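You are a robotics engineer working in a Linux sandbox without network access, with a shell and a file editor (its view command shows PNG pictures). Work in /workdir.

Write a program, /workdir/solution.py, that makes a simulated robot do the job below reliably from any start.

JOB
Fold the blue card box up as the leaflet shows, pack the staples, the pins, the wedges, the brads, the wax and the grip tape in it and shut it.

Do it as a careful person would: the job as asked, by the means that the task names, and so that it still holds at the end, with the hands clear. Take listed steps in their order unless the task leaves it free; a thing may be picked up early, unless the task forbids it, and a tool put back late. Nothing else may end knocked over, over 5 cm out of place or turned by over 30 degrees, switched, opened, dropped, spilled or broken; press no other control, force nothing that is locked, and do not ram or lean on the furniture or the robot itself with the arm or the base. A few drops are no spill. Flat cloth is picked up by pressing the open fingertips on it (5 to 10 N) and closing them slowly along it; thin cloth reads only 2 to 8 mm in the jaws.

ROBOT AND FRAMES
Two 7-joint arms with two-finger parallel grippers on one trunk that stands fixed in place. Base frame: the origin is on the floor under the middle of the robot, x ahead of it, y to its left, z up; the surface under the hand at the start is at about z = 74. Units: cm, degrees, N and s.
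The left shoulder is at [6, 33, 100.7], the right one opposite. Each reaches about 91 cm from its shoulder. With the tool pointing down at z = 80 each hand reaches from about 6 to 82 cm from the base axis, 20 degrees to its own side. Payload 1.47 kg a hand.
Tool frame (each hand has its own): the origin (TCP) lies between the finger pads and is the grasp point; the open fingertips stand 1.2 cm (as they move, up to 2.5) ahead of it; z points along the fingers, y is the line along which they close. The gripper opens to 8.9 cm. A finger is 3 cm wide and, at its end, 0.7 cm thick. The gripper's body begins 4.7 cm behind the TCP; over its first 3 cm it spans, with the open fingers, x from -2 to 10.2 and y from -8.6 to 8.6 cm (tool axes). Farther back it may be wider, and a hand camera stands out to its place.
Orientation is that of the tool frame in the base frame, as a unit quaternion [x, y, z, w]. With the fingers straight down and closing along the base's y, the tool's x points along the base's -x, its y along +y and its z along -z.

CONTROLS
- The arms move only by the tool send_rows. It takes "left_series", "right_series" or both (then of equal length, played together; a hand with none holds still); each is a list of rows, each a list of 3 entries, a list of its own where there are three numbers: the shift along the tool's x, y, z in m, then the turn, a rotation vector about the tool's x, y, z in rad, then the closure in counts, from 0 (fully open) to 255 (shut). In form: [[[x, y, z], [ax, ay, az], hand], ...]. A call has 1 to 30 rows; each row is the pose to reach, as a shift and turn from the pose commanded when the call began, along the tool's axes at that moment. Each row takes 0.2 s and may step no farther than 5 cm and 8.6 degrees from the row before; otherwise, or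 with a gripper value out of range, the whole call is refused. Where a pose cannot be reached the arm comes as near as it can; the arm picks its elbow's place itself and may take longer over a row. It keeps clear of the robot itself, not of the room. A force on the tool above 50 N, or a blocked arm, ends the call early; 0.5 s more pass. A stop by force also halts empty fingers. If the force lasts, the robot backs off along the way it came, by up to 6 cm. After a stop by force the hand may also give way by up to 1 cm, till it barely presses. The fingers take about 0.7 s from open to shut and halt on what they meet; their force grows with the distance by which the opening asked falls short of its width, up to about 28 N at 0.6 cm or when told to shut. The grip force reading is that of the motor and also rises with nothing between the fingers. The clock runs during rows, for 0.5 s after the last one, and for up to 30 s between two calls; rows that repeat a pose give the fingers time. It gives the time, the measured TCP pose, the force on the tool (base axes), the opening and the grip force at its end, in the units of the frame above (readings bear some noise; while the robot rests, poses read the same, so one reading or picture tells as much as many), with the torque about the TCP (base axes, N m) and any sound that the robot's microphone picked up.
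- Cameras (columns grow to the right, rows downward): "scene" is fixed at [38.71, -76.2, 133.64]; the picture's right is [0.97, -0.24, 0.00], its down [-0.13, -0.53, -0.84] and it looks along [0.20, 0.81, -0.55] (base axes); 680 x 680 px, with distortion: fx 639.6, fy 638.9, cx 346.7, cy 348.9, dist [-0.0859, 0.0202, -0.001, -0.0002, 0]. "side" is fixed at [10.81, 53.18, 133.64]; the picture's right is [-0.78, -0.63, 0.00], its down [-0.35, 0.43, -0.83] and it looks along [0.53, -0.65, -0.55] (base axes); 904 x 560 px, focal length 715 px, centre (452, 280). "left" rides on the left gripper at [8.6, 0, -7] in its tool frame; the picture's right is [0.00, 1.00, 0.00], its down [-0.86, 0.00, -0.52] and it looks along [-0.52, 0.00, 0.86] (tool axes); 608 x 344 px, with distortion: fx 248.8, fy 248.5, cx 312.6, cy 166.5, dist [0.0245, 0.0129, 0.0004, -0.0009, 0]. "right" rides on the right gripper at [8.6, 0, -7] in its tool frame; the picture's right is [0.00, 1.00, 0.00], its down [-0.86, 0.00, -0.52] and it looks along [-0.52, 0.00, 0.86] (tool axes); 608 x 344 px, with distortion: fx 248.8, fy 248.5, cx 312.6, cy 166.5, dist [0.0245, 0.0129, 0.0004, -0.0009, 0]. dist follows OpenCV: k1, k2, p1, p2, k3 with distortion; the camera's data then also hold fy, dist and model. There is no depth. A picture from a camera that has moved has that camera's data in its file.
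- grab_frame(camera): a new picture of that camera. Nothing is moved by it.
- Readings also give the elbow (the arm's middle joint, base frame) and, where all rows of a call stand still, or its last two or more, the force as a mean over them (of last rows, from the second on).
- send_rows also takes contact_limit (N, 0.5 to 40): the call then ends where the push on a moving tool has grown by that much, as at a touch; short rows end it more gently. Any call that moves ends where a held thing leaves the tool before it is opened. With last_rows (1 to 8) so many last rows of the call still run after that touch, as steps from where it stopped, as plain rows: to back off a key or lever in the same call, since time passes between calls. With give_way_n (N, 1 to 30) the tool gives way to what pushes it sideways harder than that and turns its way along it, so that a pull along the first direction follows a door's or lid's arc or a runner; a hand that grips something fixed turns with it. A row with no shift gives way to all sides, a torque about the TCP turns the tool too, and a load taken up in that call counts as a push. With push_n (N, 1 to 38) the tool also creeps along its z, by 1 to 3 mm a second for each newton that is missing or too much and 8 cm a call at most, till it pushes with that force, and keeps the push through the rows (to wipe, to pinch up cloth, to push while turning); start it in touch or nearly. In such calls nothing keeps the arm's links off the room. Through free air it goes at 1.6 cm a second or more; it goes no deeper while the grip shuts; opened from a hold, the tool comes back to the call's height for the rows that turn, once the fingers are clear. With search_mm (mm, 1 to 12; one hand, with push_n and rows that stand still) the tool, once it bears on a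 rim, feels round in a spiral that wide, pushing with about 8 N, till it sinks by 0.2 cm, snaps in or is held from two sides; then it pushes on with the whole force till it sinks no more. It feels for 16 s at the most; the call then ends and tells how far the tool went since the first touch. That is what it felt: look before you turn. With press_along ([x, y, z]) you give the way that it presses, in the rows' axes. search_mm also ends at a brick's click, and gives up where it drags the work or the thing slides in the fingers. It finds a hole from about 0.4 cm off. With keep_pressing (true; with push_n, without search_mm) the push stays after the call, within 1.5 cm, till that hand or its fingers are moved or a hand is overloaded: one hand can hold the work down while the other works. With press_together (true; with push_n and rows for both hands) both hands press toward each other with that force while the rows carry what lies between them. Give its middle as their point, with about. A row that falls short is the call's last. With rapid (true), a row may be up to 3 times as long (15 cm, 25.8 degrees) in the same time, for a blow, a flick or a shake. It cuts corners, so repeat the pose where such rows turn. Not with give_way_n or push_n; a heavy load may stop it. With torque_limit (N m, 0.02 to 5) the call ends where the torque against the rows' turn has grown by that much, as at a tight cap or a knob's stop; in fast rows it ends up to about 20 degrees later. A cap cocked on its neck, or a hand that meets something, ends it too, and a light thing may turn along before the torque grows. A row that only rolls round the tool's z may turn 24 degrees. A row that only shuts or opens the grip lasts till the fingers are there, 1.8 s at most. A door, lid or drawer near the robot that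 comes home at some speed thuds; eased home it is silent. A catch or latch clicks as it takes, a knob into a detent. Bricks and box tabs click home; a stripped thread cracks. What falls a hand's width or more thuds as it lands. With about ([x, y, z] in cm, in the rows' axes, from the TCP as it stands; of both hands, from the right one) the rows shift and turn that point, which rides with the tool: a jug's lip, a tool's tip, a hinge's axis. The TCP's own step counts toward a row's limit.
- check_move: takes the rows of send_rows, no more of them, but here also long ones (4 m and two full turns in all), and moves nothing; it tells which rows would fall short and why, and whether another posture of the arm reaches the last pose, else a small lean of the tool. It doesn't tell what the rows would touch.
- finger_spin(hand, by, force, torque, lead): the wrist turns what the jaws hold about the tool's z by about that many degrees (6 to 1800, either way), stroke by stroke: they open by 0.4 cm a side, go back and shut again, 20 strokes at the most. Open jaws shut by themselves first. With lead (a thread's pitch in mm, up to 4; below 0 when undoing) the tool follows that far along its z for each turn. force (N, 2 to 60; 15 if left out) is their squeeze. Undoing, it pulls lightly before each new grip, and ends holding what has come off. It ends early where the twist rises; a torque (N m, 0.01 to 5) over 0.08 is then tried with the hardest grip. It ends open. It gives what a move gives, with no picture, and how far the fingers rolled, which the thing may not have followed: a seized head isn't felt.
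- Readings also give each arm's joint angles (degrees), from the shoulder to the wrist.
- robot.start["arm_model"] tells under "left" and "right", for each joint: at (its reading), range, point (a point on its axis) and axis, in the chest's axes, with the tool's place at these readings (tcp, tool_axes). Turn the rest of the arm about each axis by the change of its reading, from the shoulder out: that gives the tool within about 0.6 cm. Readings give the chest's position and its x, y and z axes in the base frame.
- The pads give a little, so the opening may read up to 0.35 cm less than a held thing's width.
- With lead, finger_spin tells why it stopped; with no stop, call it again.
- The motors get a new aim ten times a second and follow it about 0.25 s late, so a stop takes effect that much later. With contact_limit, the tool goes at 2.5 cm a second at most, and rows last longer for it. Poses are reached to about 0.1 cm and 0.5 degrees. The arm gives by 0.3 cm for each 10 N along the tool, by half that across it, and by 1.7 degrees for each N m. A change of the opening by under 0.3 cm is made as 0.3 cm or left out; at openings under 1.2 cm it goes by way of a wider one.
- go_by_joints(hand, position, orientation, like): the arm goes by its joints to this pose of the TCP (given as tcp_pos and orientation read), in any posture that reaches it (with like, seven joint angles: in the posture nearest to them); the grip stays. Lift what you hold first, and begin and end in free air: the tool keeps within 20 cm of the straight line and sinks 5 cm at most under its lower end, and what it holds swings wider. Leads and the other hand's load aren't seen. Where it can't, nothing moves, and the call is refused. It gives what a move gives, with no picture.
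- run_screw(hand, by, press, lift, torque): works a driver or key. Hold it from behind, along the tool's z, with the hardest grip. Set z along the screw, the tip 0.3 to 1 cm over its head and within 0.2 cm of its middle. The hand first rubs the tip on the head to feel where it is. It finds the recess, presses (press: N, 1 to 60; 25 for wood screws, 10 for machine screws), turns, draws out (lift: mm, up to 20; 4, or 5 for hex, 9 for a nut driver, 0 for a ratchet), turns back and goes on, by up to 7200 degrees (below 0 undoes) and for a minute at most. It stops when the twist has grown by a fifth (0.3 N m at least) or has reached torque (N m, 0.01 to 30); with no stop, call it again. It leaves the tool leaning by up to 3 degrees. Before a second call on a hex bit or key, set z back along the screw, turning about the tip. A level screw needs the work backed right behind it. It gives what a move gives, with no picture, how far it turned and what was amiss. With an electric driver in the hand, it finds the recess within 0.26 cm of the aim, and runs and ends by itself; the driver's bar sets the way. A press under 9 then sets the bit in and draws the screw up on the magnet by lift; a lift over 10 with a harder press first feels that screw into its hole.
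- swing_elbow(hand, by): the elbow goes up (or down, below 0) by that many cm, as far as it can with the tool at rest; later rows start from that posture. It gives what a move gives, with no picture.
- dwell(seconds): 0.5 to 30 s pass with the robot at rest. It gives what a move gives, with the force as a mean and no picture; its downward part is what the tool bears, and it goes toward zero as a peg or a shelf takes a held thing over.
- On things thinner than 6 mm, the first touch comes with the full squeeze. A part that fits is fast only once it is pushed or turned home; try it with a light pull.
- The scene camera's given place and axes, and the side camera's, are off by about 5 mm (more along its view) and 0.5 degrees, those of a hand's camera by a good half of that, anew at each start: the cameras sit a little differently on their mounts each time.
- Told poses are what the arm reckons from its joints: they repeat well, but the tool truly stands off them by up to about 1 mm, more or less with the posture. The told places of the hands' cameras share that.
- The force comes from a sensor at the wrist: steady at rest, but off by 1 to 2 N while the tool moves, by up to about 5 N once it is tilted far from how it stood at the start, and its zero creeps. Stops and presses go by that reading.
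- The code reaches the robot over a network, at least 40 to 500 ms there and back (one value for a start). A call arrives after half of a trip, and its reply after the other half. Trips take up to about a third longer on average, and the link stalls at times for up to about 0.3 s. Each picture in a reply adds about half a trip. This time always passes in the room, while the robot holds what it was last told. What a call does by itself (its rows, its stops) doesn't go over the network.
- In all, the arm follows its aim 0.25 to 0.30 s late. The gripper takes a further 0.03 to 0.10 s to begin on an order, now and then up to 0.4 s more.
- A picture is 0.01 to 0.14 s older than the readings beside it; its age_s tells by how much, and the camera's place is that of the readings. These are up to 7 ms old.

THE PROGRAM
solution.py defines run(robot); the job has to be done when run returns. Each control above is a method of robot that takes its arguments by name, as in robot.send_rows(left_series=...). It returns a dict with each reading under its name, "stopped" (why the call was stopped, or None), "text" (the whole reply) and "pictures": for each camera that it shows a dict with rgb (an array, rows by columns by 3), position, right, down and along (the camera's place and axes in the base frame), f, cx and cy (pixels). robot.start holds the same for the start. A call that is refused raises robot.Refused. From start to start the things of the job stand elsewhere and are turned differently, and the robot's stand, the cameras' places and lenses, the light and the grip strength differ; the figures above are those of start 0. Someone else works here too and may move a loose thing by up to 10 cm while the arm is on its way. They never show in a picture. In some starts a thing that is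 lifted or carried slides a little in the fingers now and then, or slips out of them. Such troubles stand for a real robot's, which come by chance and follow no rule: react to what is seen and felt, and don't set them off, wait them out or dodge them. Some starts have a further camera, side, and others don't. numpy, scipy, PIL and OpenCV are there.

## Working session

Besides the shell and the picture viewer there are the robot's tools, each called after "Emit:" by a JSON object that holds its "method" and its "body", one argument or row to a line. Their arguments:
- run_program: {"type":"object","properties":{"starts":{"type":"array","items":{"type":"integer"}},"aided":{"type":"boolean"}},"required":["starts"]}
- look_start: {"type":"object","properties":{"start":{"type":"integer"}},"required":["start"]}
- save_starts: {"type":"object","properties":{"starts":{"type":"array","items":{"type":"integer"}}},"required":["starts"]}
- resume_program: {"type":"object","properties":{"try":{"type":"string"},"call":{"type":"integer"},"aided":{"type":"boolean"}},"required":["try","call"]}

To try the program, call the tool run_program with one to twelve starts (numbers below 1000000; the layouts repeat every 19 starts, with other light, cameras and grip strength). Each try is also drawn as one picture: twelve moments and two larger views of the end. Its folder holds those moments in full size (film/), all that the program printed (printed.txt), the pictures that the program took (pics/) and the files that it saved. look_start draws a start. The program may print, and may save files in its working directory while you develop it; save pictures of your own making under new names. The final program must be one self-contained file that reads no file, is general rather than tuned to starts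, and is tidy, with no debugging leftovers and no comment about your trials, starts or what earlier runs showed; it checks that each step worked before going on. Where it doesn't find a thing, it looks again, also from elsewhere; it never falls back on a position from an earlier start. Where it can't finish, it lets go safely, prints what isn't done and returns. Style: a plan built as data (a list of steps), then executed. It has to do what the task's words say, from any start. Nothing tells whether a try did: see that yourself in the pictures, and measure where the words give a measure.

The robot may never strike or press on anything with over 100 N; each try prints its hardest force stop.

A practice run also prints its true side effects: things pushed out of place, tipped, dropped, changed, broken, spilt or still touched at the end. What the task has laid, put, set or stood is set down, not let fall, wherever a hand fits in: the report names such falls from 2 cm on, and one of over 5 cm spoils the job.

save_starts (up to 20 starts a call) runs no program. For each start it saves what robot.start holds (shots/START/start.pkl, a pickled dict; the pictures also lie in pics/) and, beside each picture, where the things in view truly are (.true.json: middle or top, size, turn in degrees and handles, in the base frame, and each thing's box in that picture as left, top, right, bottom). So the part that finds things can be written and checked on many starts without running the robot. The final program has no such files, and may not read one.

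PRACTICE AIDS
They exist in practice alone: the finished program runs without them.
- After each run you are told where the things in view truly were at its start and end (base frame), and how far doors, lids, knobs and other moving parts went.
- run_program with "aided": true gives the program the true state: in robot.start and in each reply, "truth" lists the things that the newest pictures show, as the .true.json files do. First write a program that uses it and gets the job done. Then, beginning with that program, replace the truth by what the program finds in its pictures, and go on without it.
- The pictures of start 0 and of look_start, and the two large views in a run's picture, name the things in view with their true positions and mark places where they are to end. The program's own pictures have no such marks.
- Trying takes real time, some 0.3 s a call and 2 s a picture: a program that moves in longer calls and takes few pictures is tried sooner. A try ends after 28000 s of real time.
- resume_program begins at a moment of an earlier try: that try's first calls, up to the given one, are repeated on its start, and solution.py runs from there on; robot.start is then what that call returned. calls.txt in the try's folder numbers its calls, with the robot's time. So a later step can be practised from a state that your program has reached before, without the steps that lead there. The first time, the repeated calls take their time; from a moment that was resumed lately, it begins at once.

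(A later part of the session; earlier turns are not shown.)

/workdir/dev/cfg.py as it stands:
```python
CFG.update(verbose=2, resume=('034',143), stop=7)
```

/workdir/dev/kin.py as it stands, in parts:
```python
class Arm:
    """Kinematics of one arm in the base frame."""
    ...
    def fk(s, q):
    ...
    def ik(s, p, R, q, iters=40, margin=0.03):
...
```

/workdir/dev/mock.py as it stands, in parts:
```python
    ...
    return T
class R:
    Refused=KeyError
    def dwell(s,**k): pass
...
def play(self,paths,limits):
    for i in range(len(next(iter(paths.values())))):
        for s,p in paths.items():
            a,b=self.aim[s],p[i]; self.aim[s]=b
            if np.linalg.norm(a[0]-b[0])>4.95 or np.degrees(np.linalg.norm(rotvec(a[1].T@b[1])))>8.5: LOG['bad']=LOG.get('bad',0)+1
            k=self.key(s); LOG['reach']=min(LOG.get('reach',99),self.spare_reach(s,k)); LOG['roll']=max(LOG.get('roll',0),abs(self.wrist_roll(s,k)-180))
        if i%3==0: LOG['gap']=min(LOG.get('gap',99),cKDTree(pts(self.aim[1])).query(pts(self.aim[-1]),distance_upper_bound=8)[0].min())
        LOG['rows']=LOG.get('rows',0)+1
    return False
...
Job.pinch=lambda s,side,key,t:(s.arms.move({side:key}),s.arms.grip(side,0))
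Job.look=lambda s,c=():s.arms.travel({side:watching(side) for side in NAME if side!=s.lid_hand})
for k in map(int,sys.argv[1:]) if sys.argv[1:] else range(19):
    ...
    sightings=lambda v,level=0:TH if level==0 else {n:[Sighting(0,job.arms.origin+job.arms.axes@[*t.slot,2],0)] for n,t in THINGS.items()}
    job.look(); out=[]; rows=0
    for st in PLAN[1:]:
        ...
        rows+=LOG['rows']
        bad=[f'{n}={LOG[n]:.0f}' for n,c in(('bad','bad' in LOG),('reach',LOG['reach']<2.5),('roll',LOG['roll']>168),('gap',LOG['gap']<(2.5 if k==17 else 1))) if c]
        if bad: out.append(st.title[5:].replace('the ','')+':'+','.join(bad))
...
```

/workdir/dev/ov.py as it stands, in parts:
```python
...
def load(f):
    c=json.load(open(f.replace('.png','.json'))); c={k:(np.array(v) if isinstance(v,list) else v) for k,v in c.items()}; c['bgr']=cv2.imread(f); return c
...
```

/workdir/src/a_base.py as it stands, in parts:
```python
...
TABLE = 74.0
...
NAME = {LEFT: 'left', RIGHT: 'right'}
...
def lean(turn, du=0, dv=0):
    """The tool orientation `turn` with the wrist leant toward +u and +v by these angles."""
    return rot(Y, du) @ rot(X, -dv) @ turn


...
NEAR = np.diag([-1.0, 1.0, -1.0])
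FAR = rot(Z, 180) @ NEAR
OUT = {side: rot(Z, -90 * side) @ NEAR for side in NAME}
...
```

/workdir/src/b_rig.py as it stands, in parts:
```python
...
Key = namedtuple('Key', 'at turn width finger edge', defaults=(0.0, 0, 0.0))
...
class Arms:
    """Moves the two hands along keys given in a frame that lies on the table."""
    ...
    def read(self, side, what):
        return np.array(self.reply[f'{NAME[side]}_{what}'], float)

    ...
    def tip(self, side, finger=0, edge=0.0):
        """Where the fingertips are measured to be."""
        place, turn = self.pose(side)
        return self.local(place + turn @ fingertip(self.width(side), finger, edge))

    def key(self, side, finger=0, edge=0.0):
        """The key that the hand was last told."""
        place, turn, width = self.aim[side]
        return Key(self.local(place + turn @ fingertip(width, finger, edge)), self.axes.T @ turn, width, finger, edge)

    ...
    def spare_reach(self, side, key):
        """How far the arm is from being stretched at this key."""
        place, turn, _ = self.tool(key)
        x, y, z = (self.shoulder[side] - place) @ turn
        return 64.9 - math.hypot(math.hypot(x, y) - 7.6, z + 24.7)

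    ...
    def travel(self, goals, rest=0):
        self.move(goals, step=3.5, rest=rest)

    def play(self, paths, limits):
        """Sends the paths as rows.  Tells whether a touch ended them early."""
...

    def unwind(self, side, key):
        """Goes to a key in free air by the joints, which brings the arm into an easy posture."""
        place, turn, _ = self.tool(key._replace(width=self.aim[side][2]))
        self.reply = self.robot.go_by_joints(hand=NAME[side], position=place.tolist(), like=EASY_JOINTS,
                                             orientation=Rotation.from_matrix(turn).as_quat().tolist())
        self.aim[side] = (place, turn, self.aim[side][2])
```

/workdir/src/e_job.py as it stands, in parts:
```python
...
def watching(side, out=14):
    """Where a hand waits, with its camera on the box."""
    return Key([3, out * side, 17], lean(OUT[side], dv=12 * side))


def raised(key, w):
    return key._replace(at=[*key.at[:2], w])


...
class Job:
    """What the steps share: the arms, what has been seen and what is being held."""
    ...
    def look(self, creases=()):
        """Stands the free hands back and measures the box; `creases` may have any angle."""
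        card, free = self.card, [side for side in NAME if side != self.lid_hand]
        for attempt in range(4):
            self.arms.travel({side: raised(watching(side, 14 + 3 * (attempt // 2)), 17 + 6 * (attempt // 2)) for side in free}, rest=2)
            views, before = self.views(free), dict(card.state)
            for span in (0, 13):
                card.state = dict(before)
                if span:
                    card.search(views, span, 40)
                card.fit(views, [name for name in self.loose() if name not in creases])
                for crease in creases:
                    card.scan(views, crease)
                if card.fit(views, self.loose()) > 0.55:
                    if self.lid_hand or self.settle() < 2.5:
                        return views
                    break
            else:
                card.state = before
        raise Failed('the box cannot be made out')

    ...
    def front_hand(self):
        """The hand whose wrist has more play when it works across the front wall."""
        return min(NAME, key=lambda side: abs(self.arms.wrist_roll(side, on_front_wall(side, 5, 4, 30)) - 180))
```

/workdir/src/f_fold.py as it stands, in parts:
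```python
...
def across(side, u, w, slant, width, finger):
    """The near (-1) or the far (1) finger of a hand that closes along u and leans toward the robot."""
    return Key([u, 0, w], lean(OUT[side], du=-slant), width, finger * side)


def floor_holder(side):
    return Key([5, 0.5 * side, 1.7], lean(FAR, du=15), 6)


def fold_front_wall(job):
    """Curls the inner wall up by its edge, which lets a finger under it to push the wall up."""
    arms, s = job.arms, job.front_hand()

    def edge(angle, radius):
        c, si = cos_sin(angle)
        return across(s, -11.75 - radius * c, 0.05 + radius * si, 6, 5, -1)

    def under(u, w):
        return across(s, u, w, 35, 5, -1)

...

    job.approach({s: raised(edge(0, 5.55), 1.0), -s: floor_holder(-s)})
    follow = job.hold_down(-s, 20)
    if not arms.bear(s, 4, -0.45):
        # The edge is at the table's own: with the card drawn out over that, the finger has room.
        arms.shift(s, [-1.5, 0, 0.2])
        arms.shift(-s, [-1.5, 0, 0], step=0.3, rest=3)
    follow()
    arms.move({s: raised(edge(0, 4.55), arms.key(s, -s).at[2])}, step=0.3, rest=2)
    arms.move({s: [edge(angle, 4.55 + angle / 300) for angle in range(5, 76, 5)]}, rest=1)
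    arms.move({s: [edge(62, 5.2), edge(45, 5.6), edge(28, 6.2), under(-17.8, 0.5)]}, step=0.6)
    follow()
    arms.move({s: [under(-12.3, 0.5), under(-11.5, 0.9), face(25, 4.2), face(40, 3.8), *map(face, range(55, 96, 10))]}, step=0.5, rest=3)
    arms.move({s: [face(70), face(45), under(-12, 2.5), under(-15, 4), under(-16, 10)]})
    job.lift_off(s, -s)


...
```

View /workdir/runs/035_start17/film.png

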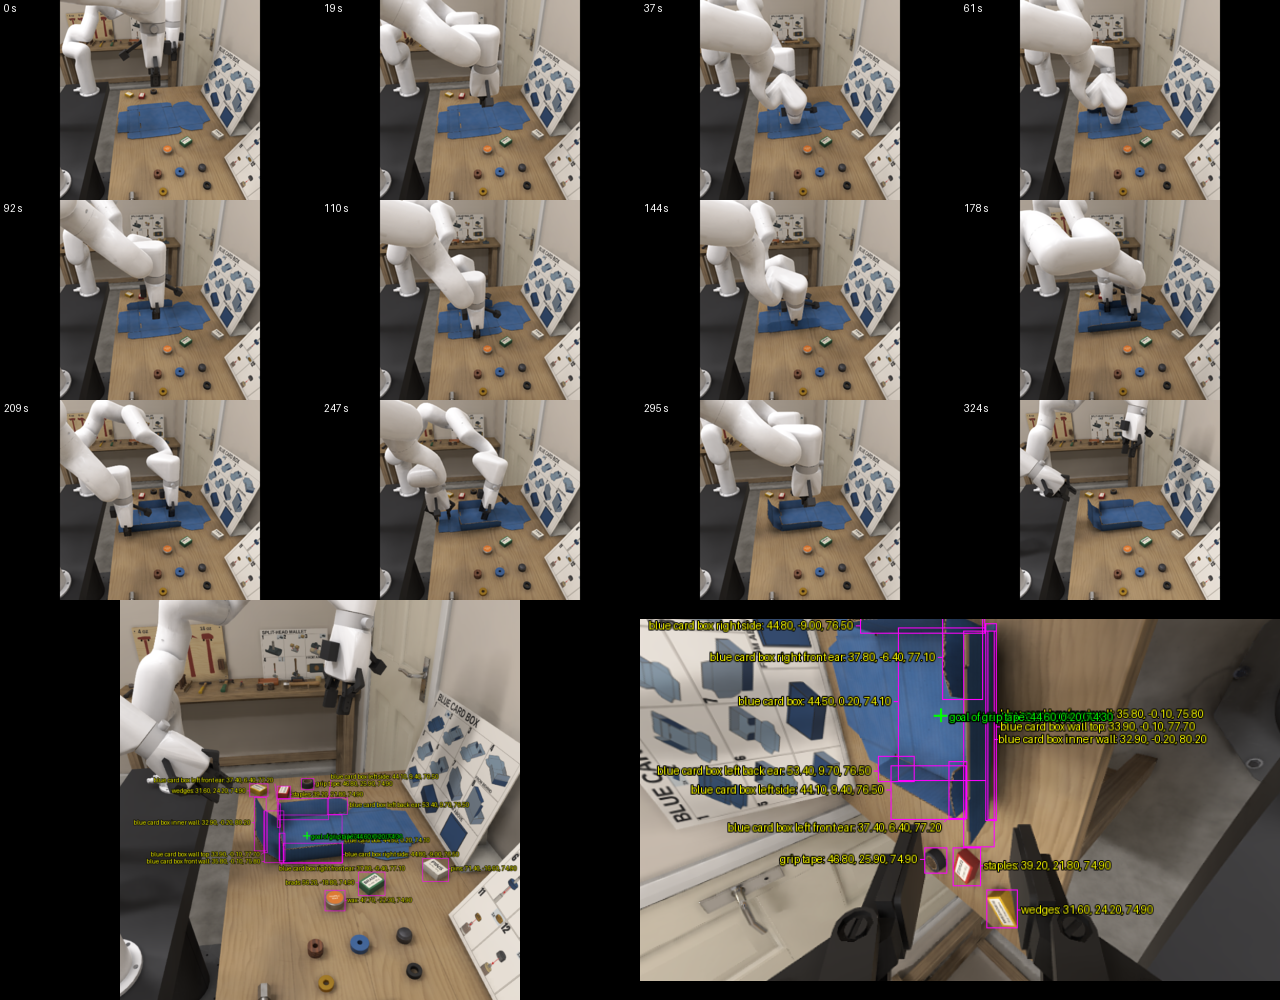

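```bash
cd /workdir; cat dev/e12.py; sed -n 30,64p dev/prim.py; grep -h "joint" runs/016*/printed.txt runs/022*/printed.txt runs/031*/printed.txt | head
```

```text
def run(robot):
    g=Lab2(robot,'025_start17'); g.cmd['right']=g.pose('right')
    g.look('',rebox=True)
    p,R=g.cmd['right']; g.move(hold=3,right=(p,R,counts(3)))
    g.seq(right=[([-6.6,-3.5,1.5],SIDE[-1],3,0)]); g.seq(hold=4,right=[([-6.6,-3.5,1.5],SIDE[-1],0,0)]); g.rp('right')
    raise_lid(g,1); release_front(g,-1); fold_wing(g,-1)
    clamp_lid(g,-1); unclamp_lid(g,1); fold_wing(g,1)
    g.seq(step=3,left=[([-6.6,8,16],SIDE[1],4,0)]); pinch_front(g,1); fold_tuck(g,-1); g.look('rest',('side',))
    release_front(g,1); g.look('free',rebox=True); shut(g,-1)
def track(g,o,c0):
    p,_=g.pose(o); d=p-g.cmd[o][0]; d[2]=0; print('   holder moved',g.Rb.T@d); g.c=c0+d
def fold_front(g,s):
    h=HAND[s]; o=HAND[-s]; S=SIDE[s]; L=lambda a:lean(S,du=-a); B=s; F=-s
    p,_=g.pose(o); c0=g.c-(p-g.cmd[o][0])*[1,1,0]
    g.seq(step=3,**{h:[([-12,4*s,12],FAR,5,0),([-18,0,10],L(6),5,F),([-18,0,1.2],L(6),5,F)]})
    g.seq(step=0.3,hold=1,**{h:[([-18,0,-0.1],L(6),5,F)]})
    g.seq(step=0.3,hold=2,**{h:[([-16.3,0,-0.1],L(6),5,F)]}); g.rp(h)
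    def arc(a,r,l=6): a=math.radians(a); return ([-11.75-r*math.cos(a),0,0.05+r*math.sin(a)],L(l),5,F)
    g.seq(hold=1,**{h:[arc(a,4.55+0.25*a/75) for a in np.linspace(0,75,16)]}); g.rp(h); g.look('lifted')
    def at(u,w,l=35,W=5,f=F): return ([u,0,w],L(l),W,f)
    g.seq(step=0.6,**{h:[arc(62,5.2),arc(45,5.6),arc(28,6.2),at(-17.8,0.5)]}); g.look('curled'); track(g,o,c0)
    def face(a,r=3.6): a=math.radians(a); return at(-6.9-r*math.cos(a)-.15*math.sin(a),0.15+r*math.sin(a)-.15*math.cos(a))
    g.seq(step=0.5,**{h:[at(-14,0.5),at(-12.3,0.5),at(-11.5,0.9),face(25,4.2),face(40,3.8),face(55)]+[face(a) for a in (65,75,85,95)]},hold=1); g.rp(h); g.look('90')
    g.seq(**{h:[face(70),face(45),at(-12,2.5),at(-15,4),at(-15,10,35,4,B),at(-15,6.9,45,4,B)]}); g.look('rest'); track(g,o,c0)
def roll(g,s):
    h=HAND[s]; o=HAND[-s]; S=SIDE[s]; L=lambda a:lean(S,du=-a); B=s; F=-s
    def at(u,w,l=35,W=5,f=F): return ([u,0,w],L(l),W,f)
    g.seq(hold=1,step=0.5,**{h:[at(u,w,45,4,B) for u,w in((-15,6.9),(-12.5,6.9),(-10.3,8),(-8.0,8.5),(-5.9,8.3))]}); g.rp(h); g.look('up')
    g.seq(hold=1,step=0.4,**{h:[at(-4.6,6.9,40,3.9,B)]}); g.rp(h); g.look('e30')
    g.seq(hold=1,step=0.4,**{h:[at(-4.2,5.4,27,3.7,B)]}); g.rp(h); g.look('e0')
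    g.seq(hold=1,step=0.4,**{h:[at(-4.2,4.0,12,3.1,B)]}); g.rp(h); g.look('e-30')
    g.seq(hold=1,step=0.4,**{h:[at(-4.7,2.4,0,2.4,B)]}); g.rp(h); g.look('e-60')
    g.seq(hold=1,step=0.3,**{h:[at(-5.6,1.7,0,1.5,B)]}); g.rp(h); g.look('e-80')
    g.seq(hold=4,step=0.5,**{h:[([-6.6,0,1.6],L(0),0,0)]}); g.rp(h); g.look('pinched')
    g.seq(hold=2,step=0.2,**{h:[([-6.6,0,0.4],L(0),0,0)]}); g.rp(h); g.look('pushed'); print(g.last['text'][-400:])
    g.seq(hold=2,step=0.5,**{h:[([-6.6,0,1.6],L(0),4,0)]}); g.look('opened')
    g.seq(step=2,**{h:[([-6.6,0,12],L(0),4,0)]})
def pinch_front(g,s,v=3.5,w=1.5):
    h=HAND[s]; S=SIDE[s]
    g.seq(step=3,**{h:[([-6.6,v*s,10],S,4,0),([-6.6,v*s,w],S,4,0)]})
    g.seq(hold=4,**{h:[([-6.6,v*s,w],S,0,0)]}); g.rp(h)
def release_front(g,s,v=3.5,w=1.5):
    h=HAND[s]; S=SIDE[s]
    g.seq(hold=3,**{h:[([-6.6,v*s,w],S,4,0)]}); g.seq(step=3,**{h:[([-6.6,v*s,12],S,4,0)]})
left_joint angles: [-88.9, -22.8, 136.1, 130.5, 27.3, 35.6, 118.7]
right_joint angles: [24.1, 40.0, 12.4, 94.3, -0.7, 58.0, 33.3]
left joints allow a turn about the tool's z of: [310.0, -80.0]
right_joint angles: [23.8, 39.9, 12.5, 94.3, -0.6, 57.9, 32.8]
left joints allow a turn about the tool's z of: [350.0, -80.0]
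   !! 547.1 [('right hand out of reach, approached as far as the arm can', 'row 4 (row 4: joint 4 at its end (1 is at the shoulder); short by 0.7 cm and 0.0 degrees)')] None
 r tip [19.57  0.02 10.78] cmd [19.57  0.02 10.78] F [ 0.5 -0.4  0.1] w 0.0  [('right hand out of reach, approached as far as the arm can', 'row 4 (row 4: joint 4 at its end (1 is at the shoulder); short by 0.7 cm and 0.0 degrees)')]
 l tip [-11.67  15.44  13.53] cmd [-7.1 -0.   4. ] F [ 0.   0.1 -0.2] w 0.0  [('right hand out of reach, approached as far as the arm can', 'row 4 (row 4: joint 4 at its end (1 is at the shoulder); short by 0.7 cm and 0.0 degrees)')]
   !! 548.3 [('right hand out of reach, approached as far as the arm can', 'row 1 (row 1: joint 4 at its end (1 is at the shoulder); short by 0.8 cm and 0.0 degrees)')] None
 r tip [19.46  0.03 10.87] cmd [19.46  0.03 10.87] F [ 0.1 -0.1  0.4] w 0.0  [('right hand out of reach, approached as far as the arm can', 'row 1 (row 1: joint 4 at its end (1 is at the shoulder); short by 0.8 cm and 0.0 degrees)')]
```

```bash
cd /workdir; cat src/a_base.py src/b_rig.py > solution.py; cat >> solution.py <<'EOF'
import pickle
def run(robot):
    log=[]; arms=Arms(robot); play=Arms.play
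    def p2(self,paths,limits):
        n=len(next(iter(paths.values())))
        for i in range(0,n,3):
            q0={s:self.read(s,'joint angles') for s in NAME}
            part={s:p[i:i+3] for s,p in paths.items()}
            try: play(self,part,limits); ok=True
            except Failed as e: ok=False
            log.append((q0,part,{s:self.read(s,'joint angles') for s in NAME},ok))
            if not ok: print('fail',len(log)); return
    Arms.play=p2
    def W(s): return Key([3,14*s,17],lean(OUT[s],dv=12*s))
    for s in sorted(NAME, key=lambda side: side * arms.tip(side)[1]): arms.unwind(s,Key([-3,24*s,28],FAR))
    def show(t): print(t,*(arms.read(s,'joint angles').round().astype(int).tolist() for s in NAME))
    arms.travel({s:W(s) for s in NAME}); show('watch')
    for s in NAME:
      for u,l in((-10,20),(-15,35),(-22,35),(-15,45)):
        arms.travel({s:Key([u,0,13],lean(OUT[s],du=-l))}); show(f'{u} {l}')
        arms.robot.dwell(seconds=2); arms.reply=arms.robot.dwell(seconds=1); show(' dwell')
        arms.travel({s:Key([-6,0,13],OUT[s])}); show(' up')
        arms.travel({s:W(s)}); show(' watch')
    pickle.dump((robot.start['arm_model'],log),open('ik.pkl','wb'))
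EOF
```

```text
(no output)
```

Emit:
{"method": "run_program", "body": {
  "starts": [17],
  "aided": true
}}

```text
start 17: the program ran to its end; ended at 122 s after 77 calls; force stops 0; side effects: none; picture: runs/036_start17/film.png
truly, at the start (base frame, cm): blue card box middle [43.6, 0.2, 74.1], turned -88.0 degrees; staples middle [39.2, 21.8, 74.9], turned -104.0 degrees; blue card box inside top [43.8, 0.2, 74.3], turned -88.0 degrees; pins middle [71.4, -16.6, 74.9], turned -67.0 degrees; wedges middle [31.6, 24.2, 74.9], turned -45.0 degrees; brads middle [56.2, -18.8, 74.9], turned 31.0 degrees; wax middle [47.7, -22.3, 74.9], turned -1.0 degrees; grip tape middle [46.8, 25.9, 74.9], turned -151.0 degrees; blue card box left back ear middle [52.5, 11.5, 74.1], turned to 0.0 degrees (shut 90.0, open 0.0); blue card box left lid wing middle [61.7, 10.8, 74.1], turned to 0.0 degrees (shut 90.0, open 0.0); blue card box right side middle [44.0, -10.9, 74.1], turned to 0.0 degrees (shut 90.0, open 0.0); blue card box left side middle [43.3, 11.3, 74.1], turned to 0.0 degrees (shut 90.0, open 0.0); blue card box right front ear middle [34.5, -11.2, 74.1], turned to -0.0 degrees (shut 90.0, open 0.0); blue card box right back ear middle [53.2, -10.6, 74.1], turned to 0.0 degrees (shut 90.0, open 0.0); blue card box lid middle [61.7, 0.8, 74.1], turned to -0.0 degrees (shut 90.0, open 0.0); blue card box back wall middle [52.9, 0.5, 74.1], turned to -0.0 degrees (shut 90.0, open 0.0)
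truly, at the end (base frame, cm): blue card box middle [43.6, 0.2, 74.1], turned -88.0 degrees; staples middle [39.2, 21.8, 74.9], turned -104.0 degrees; blue card box inside top [43.8, 0.2, 74.3], turned -88.0 degrees; pins middle [71.4, -16.6, 74.9], turned -67.0 degrees; wedges middle [31.6, 24.2, 74.9], turned -45.0 degrees; brads middle [56.2, -18.8, 74.9], turned 31.0 degrees; wax middle [47.7, -22.3, 74.9], turned -1.0 degrees; grip tape middle [46.8, 25.9, 74.9], turned -151.0 degrees; blue card box left back ear middle [52.5, 11.5, 74.1], turned to 0.0 degrees (shut 90.0, open 0.0); blue card box right side middle [44.0, -10.9, 74.1], turned to 0.0 degrees (shut 90.0, open 0.0); blue card box left side middle [43.3, 11.3, 74.1], turned to 0.0 degrees (shut 90.0, open 0.0); blue card box right back ear middle [53.2, -10.6, 74.1], turned to 0.0 degrees (shut 90.0, open 0.0); blue card box right front ear middle [34.5, -11.2, 74.1], turned to -0.0 degrees (shut 90.0, open 0.0); blue card box left lid wing middle [61.7, 10.8, 74.1], turned to 0.0 degrees (shut 90.0, open 0.0); blue card box left front ear middle [33.8, 10.9, 74.1], turned to -0.0 degrees (shut 90.0, open 0.0); blue card box back wall middle [52.9, 0.5, 74.1], turned to -0.0 degrees (shut 90.0, open 0.0)
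truly, parts that move: blue card box left back ear turns from 90 (shut) to 0 (open) degrees: 0 at the start, 0 to 0 on the way, 0 at the end; blue card box left lid wing turns from 90 (shut) to 0 (open) degrees: 0 at the start, 0 to 0 on the way, 0 at the end; blue card box right side turns from 90 (shut) to 0 (open) degrees: 0 at the start, 0 to 0 on the way, 0 at the end; blue card box left side turns from 90 (shut) to 0 (open) degrees: 0 at the start, 0 to 0 on the way, 0 at the end; blue card box right front ear turns from 90 (shut) to 0 (open) degrees: -0 at the start, -0 to -0 on the way, -0 at the end; blue card box right back ear turns from 90 (shut) to 0 (open) degrees: 0 at the start, 0 to 0 on the way, 0 at the end; blue card box lid turns from 90 (shut) to 0 (open) degrees: -0 at the start, -0 to -0 on the way, -0 at the end; blue card box back wall turns from 90 (shut) to 0 (open) degrees: -0 at the start, -0 to -0 on the way, -0 at the end
watch [13, -2, 6, 127, 14, 53, 101] [14, -3, 5, 127, 15, 52, 100]
-10 20 [19, -9, 36, 143, -19, 34, 160] [14, -2, 5, 127, 15, 53, 100]
 dwell [19, -9, 36, 143, -19, 34, 160] [14, -3, 5, 127, 15, 53, 100]
 up [16, 5, 29, 124, -3, 51, 137] [14, -3, 5, 127, 15, 53, 100]
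 watch [3, -3, 16, 127, 15, 53, 100] [14, -3, 5, 127, 15, 53, 100]
-15 35 [0, -35, 70, 154, -1, 27, 161] [14, -2, 5, 127, 15, 53, 100]
 dwell [0, -35, 70, 154, -1, 26, 161] [14, -3, 5, 127, 15, 53, 100]
 up [-13, 8, 59, 124, -9, 52, 142] [14, -3, 5, 127, 15, 53, 100]
 watch [-27, -4, 45, 127, 18, 53, 98] [14, -3, 5, 127, 15, 53, 100]
-22 35 [6, -62, 79, 153, 39, 43, 141] [14, -3, 5, 127, 15, 53, 100]
 dwell [6, -62, 79, 153, 39, 43, 141] [14, -2, 5, 127, 15, 53, 100]
 up [-59, -23, 99, 123, 28, 56, 115] [14, -3, 5, 127, 15, 53, 100]
 watch [-56, -8, 73, 126, 24, 55, 93] [14, -3, 5, 127, 15, 52, 100]
-15 45 [-6, -73, 89, 152, 52, 36, 130] [14, -3, 5, 127, 15, 53, 100]
 dwell [-6, -73, 89, 152, 52, 36, 130] [14, -3, 5, 127, 15, 53, 100]
 up [-57, -36, 93, 122, 41, 63, 105] [14, -3, 5, 127, 15, 52, 100]
 watch [-68, -21, 81, 125, 38, 61, 83] [14, -3, 5, 127, 15, 53, 100]
-10 20 [-68, -21, 81, 125, 38, 61, 84] [19, -9, 35, 143, -20, 35, 160]
 dwell [-68, -21, 81, 125, 38, 61, 84] [19, -9, 35, 143, -20, 34, 160]
 up [-68, -21, 81, 125, 38, 61, 84] [17, 5, 28, 124, -3, 52, 137]
 watch [-68, -21, 81, 125, 38, 61, 84] [4, -3, 15, 127, 15, 52, 100]
-15 35 [-68, -21, 81, 125, 38, 61, 84] [0, -35, 70, 154, -1, 26, 162]
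 dwell [-68, -21, 81, 125, 38, 61, 84] [0, -35, 70, 154, -1, 26, 161]
 up [-68, -21, 81, 125, 38, 61, 84] [-12, 8, 58, 124, -9, 52, 142]
 watch [-68, -21, 81, 125, 38, 61, 84] [-26, -4, 45, 127, 18, 53, 98]
-22 35 [-68, -21, 81, 125, 38, 61, 84] [6, -61, 79, 153, 38, 43, 141]
 dwell [-68, -21, 81, 125, 38, 61, 84] [6, -61, 79, 153, 38, 43, 141]
 up [-68, -21, 81, 125, 38, 61, 84] [-59, -23, 99, 123, 28, 57, 114]
 watch [-68, -21, 81, 125, 38, 61, 84] [-56, -9, 73, 126, 25, 55, 93]
-15 45 [-68, -21, 81, 125, 38, 61, 84] [-6, -72, 89, 152, 53, 36, 129]
 dwell [-68, -21, 81, 125, 38, 61, 84] [-6, -72, 89, 152, 53, 36, 129]
 up [-68, -21, 81, 125, 38, 61, 84] [-57, -36, 93, 122, 41, 63, 105]
 watch [-68, -21, 81, 125, 38, 61, 84] [-67, -20, 81, 125, 37, 61, 84]
```

```bash
cd /workdir; cat > dev/ikfit.py <<'EOF'
import pickle,sys
exec(open('/workdir/src/a_base.py').read()); Rot=Rotation
exec(open('/workdir/dev/kin.py').read())
np.set_printoptions(precision=1,suppress=True,linewidth=200)
model,log=pickle.load(open('/workdir/runs/036_start17/ik.pkl','rb'))
st=pickle.load(open('/workdir/shots/17/start.pkl','rb'))
A={s:Arm(st,NAME[s]) for s in NAME}
def jac(a,q):
    pc,Rc,pts,axs=a.fk(q); return np.vstack([np.cross(axs,pc-pts).T,30*axs.T])
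for i,(q0,part,q1,ok) in enumerate(log):
    for s,path in part.items():
        if s!=1: continue
        q=np.radians(q0[s])
        for p,R,w in path: q,e=A[s].ik(p,R,q)
        n=np.linalg.svd(jac(A[s],q))[2][-1]; n*=np.sign(n[0]-n[2])
        d=q1[s]-np.degrees(q)
        print(i,q1[s],'null',round(d@n,1),'rest',round(np.linalg.norm(d-n*(d@n)),1),'n',(n*10).round())
EOF
python3 dev/ikfit.py
```

```text
0 [ 16.5 -17.5  -1.2 127.3   2.5  69.5  35.2] null -0.2 rest 0.3 n [ 7. -0. -6.  0. -2. -0.  2.]
1 [ 14.8 -13.4   1.5 127.3   6.3  64.8  55.1] null -0.3 rest 0.2 n [ 7.  0. -7.  0. -2. -0.  1.]
2 [ 13.6  -9.2   3.7 127.5   9.8  59.5  75.2] null -0.2 rest 0.5 n [ 7.  0. -7.  0. -1. -0.  1.]
3 [ 13.2  -4.2   5.3 127.   13.6  54.5  93.9] null -0.1 rest 0.4 n [ 7.  0. -7.  0. -1. -0.  0.]
4 [ 13.3  -2.5   5.8 126.8  14.4  52.7 100.8] null 0.0 rest 0.5 n [ 7.  0. -7.  0. -0. -0.  0.]
5 [ 19.  -10.7  17.6 141.1   3.4  37.3 124. ] null -0.7 rest 0.7 n [ 7.  0. -7.  0. -2. -0.  2.]
6 [ 18.8  -9.3  36.  142.8 -19.4  34.4 160. ] null -0.4 rest 0.5 n [ 7.  1. -7. -0. -2.  0.  2.]
7 [ 16.4   5.   29.1 124.5  -3.2  51.  137.3] null -1.0 rest 0.4 n [ 7. -0. -7.  0.  1. -0. -1.]
8 [  9.2  -1.4  23.  128.5   7.6  50.1 117.4] null 0.6 rest 0.5 n [ 7.  0. -7.  0. -0. -0.  0.]
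9 [  3.3  -2.7  15.6 127.1  15.3  52.6  99.8] null 0.2 rest 0.3 n [ 7.  0. -7.  0. -0. -0.  0.]
10 [  8.8 -16.8  26.4 146.1  10.7  34.1 117.3] null -0.3 rest 0.5 n [ 6.  1. -6.  0. -3. -0.  3.]
11 [  6.1 -26.4  49.3 154.5   0.7  25.6 144.9] null -1.4 rest 0.6 n [ 4.  2. -5. -0. -6.  0.  5.]
12 [  0.1 -34.8  70.2 153.5  -0.7  26.6 161. ] null -4.4 rest 0.3 n [ 2.  3. -3. -0. -7.  0.  5.]
13 [ -8.6 -11.2  60.9 139.1  -2.   37.9 144. ] null -0.8 rest 0.1 n [ 6.  2. -6. -0. -4.  0.  3.]
14 [-12.6   8.4  59.  124.1  -9.1  51.8 141.6] null 1.5 rest 0.5 n [ 6. -2. -7.  0.  3. -0. -2.]
15 [-22.2  -2.3  54.3 128.4   9.   50.2 116.5] null 2.9 rest 0.3 n [ 7.  0. -7.  0. -1. -0.  1.]
16 [-26.8  -3.6  45.2 126.8  17.6  53.3  98.1] null 1.2 rest 0.4 n [ 7.  0. -7.  0. -1. -0.  1.]
17 [-16.2 -27.6  50.6 146.3  32.6  41.8 101.2] null -0.7 rest 0.4 n [ 5.  3. -5.  0. -5. -2.  4.]
18 [ -2.3 -46.2  62.7 156.   39.   37.1 118.1] null 0.7 rest 0.4 n [ 3.  4. -3.  1. -6. -3.  4.]
19 [  6.2 -61.7  79.1 153.   38.7  43.4 141.2] null 0.2 rest 0.4 n [ 1.  5. -1.  1. -6. -3.  5.]
20 [-22.2 -35.6  76.4 140.1  33.6  45.5 120.7] null 0.2 rest 0.5 n [ 2.  5. -2.  1. -6. -3.  5.]
21 [-59.  -22.7  99.1 123.1  27.5  56.3 114.8] null 2.4 rest 0.4 n [ 2. -5. -4. -0.  6.  2. -4.]
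22 [-54.3 -15.   83.6 127.6  24.9  53.6 104.6] null -1.1 rest 0.9 n [ 3.  5. -1.  0. -6. -2.  5.]
23 [-55.8  -8.5  72.7 126.3  24.3  55.1  92.9] null 0.3 rest 0.5 n [ 6.  3. -6.  0. -4. -1.  3.]
24 [-29.2 -37.1  64.5 145.9  47.4  41.3  91.8] null 4.5 rest 0.4 n [ 4.  5. -3.  1. -5. -4.  4.]
25 [-13.4 -57.6  78.2 154.3  55.6  32.5 110.7] null -0.7 rest 0.6 n [ 2.  5. -1.  1. -6. -4.  4.]
26 [ -6.1 -72.8  88.9 152.2  52.4  35.8 130.2] null 0.3 rest 0.8 n [ 0.  5. -0.  1. -6. -4.  4.]
27 [-22.5 -54.1  80.9 143.4  49.8  42.8 113.8] null 0.4 rest 0.4 n [ 1.  6. -0.  1. -6. -4.  4.]
28 [-45.9 -39.   86.5 128.1  42.8  57.1 106.8] null -0.0 rest 0.3 n [-1. -6. -1. -1.  6.  4. -4.]
29 [-56.8 -36.   92.7 121.8  40.9  63.1 105.3] null 0.5 rest 0.5 n [ 0. -6. -2. -1.  6.  4. -4.]
30 [-58.9 -28.6  84.2 126.3  39.9  60.6  93.8] null 0.1 rest 0.7 n [ 1.  6.  1.  1. -6. -4.  4.]
31 [-68.1 -21.   81.  125.   37.8  61.4  83.4] null -1.0 rest 0.3 n [ 3.  6. -1.  1. -6. -3.  4.]
```

```bash
cd /workdir; python3 - <<'EOF'
import re
def sub(f,a,b,n=1):
    s=open(f).read(); assert a in s,(f,a); open(f,'w').write(s.replace(a,b) if n==0 else s.replace(a,b,n))
sub('src/f_fold.py','''    return Key([u, 0, w], lean(OUT[side], du=-slant), width, finger * side)''','''    return Key([u, 0, w], lean(OUT[-side], du=-slant), width, -finger * side)''')
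sub('src/f_fold.py','''    return Key([5, 0.5 * side, 1.7], lean(FAR, du=15), 6)
''','''    return Key([5, 0.5 * side, 1.7], lean(FAR, du=15), 6)


def wall_folder(job):
    """The hand that folds the front, so that the other one reaches the floor with ease."""
    return min(NAME, key=lambda side: job.arms.spare_reach(side, floor_holder(side)))
''')
sub('src/f_fold.py','arms, s = job.arms, job.front_hand()','arms, s = job.arms, wall_folder(job)',0)
sub('src/f_fold.py','arms.key(s, -s).at[2])}, step=0.3','arms.key(s, s).at[2])}, step=0.3')
sub('src/e_job.py','''            self.arms.travel({side: raised(watching(side, 14 + 3 * (attempt // 2)), 17 + 6 * (attempt // 2)) for side in free}, rest=2)
''','''            posts = {side: raised(watching(side, 14 + 3 * (attempt // 2)), 17 + 6 * (attempt // 2)) for side in free}
            self.arms.travel(posts, rest=2)
            for side, post in posts.items():
                if self.arms.wound(side):
                    self.arms.unwind(side, post)
''')
sub('src/b_rig.py','''    def unwind(self''','''    def wound(self, side):
        """Whether the upper arm's joints have crept round against each other."""
        first, _, third, *_ = self.read(side, 'joint angles')
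        return abs(first - third) > 45

    def unwind(self''')
s=open('dev/mock.py').read()
s=s.replace("class R:","Rot=Rotation; exec(open('/workdir/dev/kin.py').read())\nclass R:")
s=s.replace("""            k=self.key(s); LOG""","""            Q[s],e=KIN[s].ik(b[0],b[1],Q[s],iters=15,margin=0.0); LOG['ik']=max(LOG.get('ik',0),e*10); LOG['j4']=max(LOG.get('j4',0),np.degrees(Q[s][3])); LOG['j1']=max(LOG.get('j1',0),np.degrees(abs(Q[s][[0,2,4]]).max())); LOG['j2']=max(LOG.get('j2',0),np.degrees(abs(Q[s][1])))
            k=self.key(s); LOG""")
s=s.replace("Job.look=lambda s,c=():s.arms.travel({side:watching(side) for side in NAME if side!=s.lid_hand})","""def look(s,c=()):
    s.arms.travel({side:watching(side) for side in NAME if side!=s.lid_hand})
    for side in NAME:
        if side!=s.lid_hand and (abs(np.degrees(Q[side][0]-Q[side][2]))>45 or not c and 'first' in LOG):
            p,Rm,_=s.arms.aim[side]; q=KIN[side].ik(p,Rm,np.radians([20,10,0,120,0,50,100.]))[0]
            LOG['dev']=max(LOG.get('dev',0),np.linalg.norm(KIN[side].fk((q+Q[side])/2)[0]-p)); Q[side]=q
Job.look=look""")
s=s.replace("job.look(); out","KIN={s:Arm(r.start,NAME[s]) for s in NAME}; Q={s:np.radians([20,10,0,120,0,50,20.]) for s in NAME}; LOG={'first':1}; job.look(); out")
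s=s.replace("('roll',LOG['roll']>168)","('ik',LOG['ik']>1),('j4',LOG['j4']>156),('j1',LOG['j1']>130),('j2',LOG['j2']>80),('dev',LOG.get('dev',0)>3)")
open('dev/mock.py','w').write(s)
EOF
cd dev; (python3 mock.py 0 1 2 3 4 5 6 7 8 > /tmp/a.txt & python3 mock.py 9 10 11 12 13 14 15 16 17 18 > /tmp/b.txt; wait); cat /tmp/a.txt /tmp/b.txt | sed 's/[a-z]* side up:gap=1 | //g'
```

```text
0 2424 inner wall in:gap=0 | tuck in:j1=136 | lid:j4=162
1 2419 inner wall in:gap=1 | tuck in:j1=161 | wedges:reach=1
2 2428 inner wall in:gap=0 | wax:reach=2
3 2406 left side up:j4=156,gap=1 | right side up:j4=165,gap=1 | right front ear in:j4=164 | inner wall in:j4=164,j1=175,dev=30,gap=0 | left back ear in:reach=2 | back wall up:j4=162 | one wing in:reach=1 | other wing in:j4=166 | tuck in:ik=69,j2=89,dev=30 | pins:j4=165 | brads:j4=157 | wax:j4=169 | grip tape:j4=157 | lid:j4=167
4 2383 left side up:j4=159,gap=1 | left front ear in:j4=163 | front wall up:j4=161 | inner wall in:j4=166,gap=1 | other wing in:j4=157 | tuck in:j1=152 | staples:j4=164 | lid:j4=159,j1=132,dev=18
5 2433 right front ear in:j4=158 | inner wall in:gap=0 | back wall up:j4=158 | tuck in:j1=132 | lid:j4=171
6 2419 left side up:j4=157,gap=1 | left front ear in:j4=156 | right front ear in:j4=157 | front wall up:ik=162,j4=165,dev=43 | inner wall in:j4=180,j1=145,dev=5,gap=1 | other wing in:j4=163 | tuck in:j1=140 | wedges:j4=164 | wax:j4=159 | lid:j4=165,j1=151,dev=16
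7 2411 right front ear in:j4=173 | inner wall in:gap=0 | back wall up:j4=163 | tuck in:j1=163 | pins:j4=171 | wax:j4=158
8 2397 left front ear in:j4=164 | inner wall in:gap=1 | back wall up:j4=158 | other wing in:j4=158 | tuck in:j1=146 | wedges:j4=173 | lid:j4=169
9 2404 left side up:j4=157,gap=1 | left front ear in:j4=166 | inner wall in:j4=159,gap=1 | tuck in:j1=162 | wax:j4=159 | grip tape:j4=168
10 2407 left front ear in:j4=160 | inner wall in:gap=1 | staples:j4=169 | pins:j4=159 | grip tape:j4=169 | lid:j1=161,dev=11
11 2373 left side up:j4=166,gap=1 | right side up:j1=142,gap=1 | left front ear in:j4=157 | front wall up:j4=176 | inner wall in:ik=158,j4=181,dev=50,gap=1 | back wall up:j4=162,j1=131 | other wing in:j4=165,j1=140,j2=80,dev=26 | staples:j4=157 | pins:j4=163 | wedges:j4=157 | brads:j4=160 | wax:j4=160 | grip tape:j4=157 | lid:j4=174
12 2257 right front ear in:j4=159 | inner wall in:gap=0 | tuck in:j1=152 | pack the wedges: the left arm does not reach far enough
13 2377 right front ear in:reach=2 | inner wall in:gap=0 | tuck in:j1=144
14 2387 front wall up:j4=163,j1=141 | inner wall in:j4=178,j1=175,dev=23,gap=1 | one wing in:reach=2 | lid:j4=159
15 2396 right side up:j1=133,gap=1 | right front ear in:j4=165 | inner wall in:gap=0 | back wall up:j4=167 | other wing in:j4=171,j1=131 | pins:j4=173 | grip tape:j4=161 | lid:j4=179,j1=175,dev=3
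16 2394 right front ear in:j4=158 | inner wall in:gap=0 | pins:j4=162 | grip tape:j4=164
17 2431 left front ear in:j4=158 | right front ear in:j4=158 | inner wall in:j4=157,gap=1 | tuck in:j1=168 | wedges:j4=169
18 2413 left side up:j4=168,gap=1 | right side up:j4=156,gap=1 | left front ear in:j4=176 | right front ear in:j4=160 | inner wall in:j4=157,gap=1 | right back ear in:j4=156 | back wall up:j4=160 | other wing in:j4=158 | tuck in:j4=156,j1=175 | staples:j4=161 | pins:j4=167 | wedges:j4=160 | grip tape:j4=181 | lid:j4=162,j1=132
```

```bash
cd /workdir; cat src/a_base.py src/b_rig.py > solution.py; cat >> solution.py <<'EOF'
def run(robot):
    arms=Arms(robot); arms.origin=np.array([0,0,TABLE])
    for s in sorted(NAME, key=lambda side: side * arms.tip(side)[1]): arms.unwind(s,Key([42,24*s,28],FAR))
    def show(t): print(t,arms.read(1,'joint angles').round().astype(int).tolist(),'spare',round(arms.spare_reach(1,arms.key(1)),1),arms.tip(1).round(1))
    for name,turn,w,y in (('far',FAR,8,22),('out',OUT[1],8,22),('near',NEAR,8,22),('in',OUT[-1],8,22),('far33',FAR,6,33),('lean45',lean(OUT[-1],du=-45),10,12),('dv60',lean(OUT[1],dv=60),12,0),('dv40',lean(FAR,dv=40),6,8),('fence',lean(NEAR,du=-30),6,12)):
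        arms.unwind(1,Key([42,24,28],FAR))
        arms.travel({1:Key([42,y,w],turn)})
        for x in range(39,10,-3):
            try: arms.travel({1:Key([x,y,w],turn)})
            except Failed as e:
                print('  ',[v for k,v in arms.reply.items() if 'out of reach' in k],e); break
        show(name)
        try: arms.travel({1:Key([42,y,w+8],turn)})
        except Failed: pass
EOF
```

```text
(no output)
```

Emit:
{"method": "run_program", "body": {
  "starts": [13],
  "aided": true
}}

```text
start 13: the program ran to its end; ended at 181 s after 113 calls; force stops 0; side effects: none; picture: runs/037_start13/film.png
truly, at the start (base frame, cm): blue card box middle [53.6, -9.6, 74.1], turned -88.0 degrees; staples middle [38.2, 10.7, 74.9], turned 171.0 degrees; blue card box inside top [53.7, -9.6, 74.3], turned -88.0 degrees; pins middle [61.1, -41.8, 74.9], turned -145.0 degrees; wedges middle [36.1, 2.4, 74.9], turned 4.0 degrees; brads middle [61.6, -33.7, 74.9], turned -132.0 degrees; wax middle [52.8, -38.2, 74.9], turned -142.0 degrees; grip tape middle [53.7, 11.7, 74.9], turned 94.0 degrees; blue card box left front ear middle [43.6, 1.1, 74.1], turned to -0.0 degrees (shut 90.0, open 0.0); blue card box right front ear middle [44.5, -21.0, 74.1], turned to -0.0 degrees (shut 90.0, open 0.0); blue card box inner wall middle [38.8, -10.2, 74.1], turned to -0.0 degrees (shut 90.0, open 0.0); blue card box wall top middle [41.5, -10.1, 74.1], turned to -0.0 degrees (shut 90.0, open 0.0); blue card box left side middle [53.1, 1.5, 74.1], turned to -0.0 degrees (shut 90.0, open 0.0); blue card box front wall middle [44.2, -10.0, 74.1], turned to -0.0 degrees (shut 90.0, open 0.0); blue card box right side middle [54.0, -20.7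, 74.1], turned to -0.0 degrees (shut 90.0, open 0.0); leather grip middle [47.5, -48.0, 74.9], turned -90.0 degrees
truly, at the end (base frame, cm): blue card box middle [53.6, -9.6, 74.1], turned -88.0 degrees; staples middle [38.2, 10.7, 74.9], turned 171.0 degrees; blue card box inside top [53.7, -9.6, 74.3], turned -88.0 degrees; pins middle [61.1, -41.8, 74.9], turned -145.0 degrees; wedges middle [36.1, 2.4, 74.9], turned 4.0 degrees; brads middle [61.6, -33.7, 74.9], turned -132.0 degrees; wax middle [52.8, -38.2, 74.9], turned -142.0 degrees; grip tape middle [53.7, 11.7, 74.9], turned 94.0 degrees; blue card box left front ear middle [43.6, 1.1, 74.1], turned to -0.0 degrees (shut 90.0, open 0.0); blue card box left side middle [53.1, 1.5, 74.1], turned to -0.0 degrees (shut 90.0, open 0.0); blue card box wall top middle [41.5, -10.1, 74.1], turned to -0.0 degrees (shut 90.0, open 0.0); blue card box front wall middle [44.2, -10.0, 74.1], turned to -0.0 degrees (shut 90.0, open 0.0); blue card box inner wall middle [38.8, -10.2, 74.1], turned to -0.0 degrees (shut 90.0, open 0.0); blue card box left back ear middle [62.4, 1.8, 74.1], turned to 0.0 degrees (shut 90.0, open 0.0); blue card box right front ear middle [44.5, -21.0, 74.1], turned to -0.0 degrees (shut 90.0, open 0.0); blue card box right side middle [54.0, -20.7, 74.1], turned to -0.0 degrees (shut 90.0, open 0.0)
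truly, parts that move: blue card box left front ear turns from 90 (shut) to 0 (open) degrees: -0 at the start, -0 to -0 on the way, -0 at the end; blue card box right front ear turns from 90 (shut) to 0 (open) degrees: -0 at the start, -0 to -0 on the way, -0 at the end; blue card box inner wall turns from 90 (shut) to 0 (open) degrees: -0 at the start, -0 to -0 on the way, -0 at the end; blue card box wall top turns from 90 (shut) to 0 (open) degrees: -0 at the start, -0 to -0 on the way, -0 at the end; blue card box left side turns from 90 (shut) to 0 (open) degrees: -0 at the start, -0 to -0 on the way, -0 at the end; blue card box front wall turns from 90 (shut) to 0 (open) degrees: -0 at the start, -0 to -0 on the way, -0 at the end; blue card box right side turns from 90 (shut) to 0 (open) degrees: -0 at the start, -0 to -0 on the way, -0 at the end; blue card box right back ear turns from 90 (shut) to 0 (open) degrees: 0 at the start, 0 to 0 on the way, 0 at the end
   ['row 1 (row 1: joint 2, 4 at its end (1 is at the shoulder); short by 1.7 cm and 0.0 degrees)'] left hand out of reach, approached as far as the arm can
far [103, -116, -56, 181, -55, 115, 104] spare 54.4 [13.7 21.9  8.1]
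   ['row 1 (row 1: joint 4, 7 at its end (1 is at the shoulder); short by 1.2 cm and 0.0 degrees)'] left hand out of reach, approached as far as the arm can
out [84, -95, -49, 181, -48, 94, 175] spare 53.5 [16.2 21.9  8.1]
   ['row 1 (row 1: joint 2, 4 at its end (1 is at the shoulder); short by 1.7 cm and 0.0 degrees)'] left hand out of reach, approached as far as the arm can
near [103, -116, -55, 181, -55, 115, -76] spare 54.5 [13.7 21.9  8.1]
   ['row 1 (row 1: joint 2, 4 at its end (1 is at the shoulder); short by 1.7 cm and 0.0 degrees)'] left hand out of reach, approached as far as the arm can
in [103, -116, -55, 181, -55, 115, 14] spare 54.5 [13.7 21.9  8.1]
   ['row 1 (row 1: joint 2, 4 at its end (1 is at the shoulder); short by 3.1 cm and 0.0 degrees)'] left hand out of reach, approached as far as the arm can
far33 [48, -116, -67, 181, -67, 115, 49] spare 54.8 [21.1 33.   6.1]
lean45 [82, -36, 41, 171, -21, 59, 37] spare 46.5 [12.  12.1  9.9]
   ["row 1 (row 1: the arm would meet the robot's body; short by 1.5 cm and 0.0 degrees)"] left hand out of reach, approached as far as the arm can
dv60 [95, -41, -34, 175, 152, 15, -3] spare 56.1 [13.5  0.  12. ]
   ["row 1 (row 1: the arm would meet the robot's body; short by 2.6 cm and 0.0 degrees)"] left hand out of reach, approached as far as the arm can
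dv40 [43, -25, 2, 175, 90, 28, -38] spare 52.9 [23.7  8.   6. ]
fence [85, -36, 22, 177, -24, 46, -60] spare 49.6 [12. 12.  6.]
```

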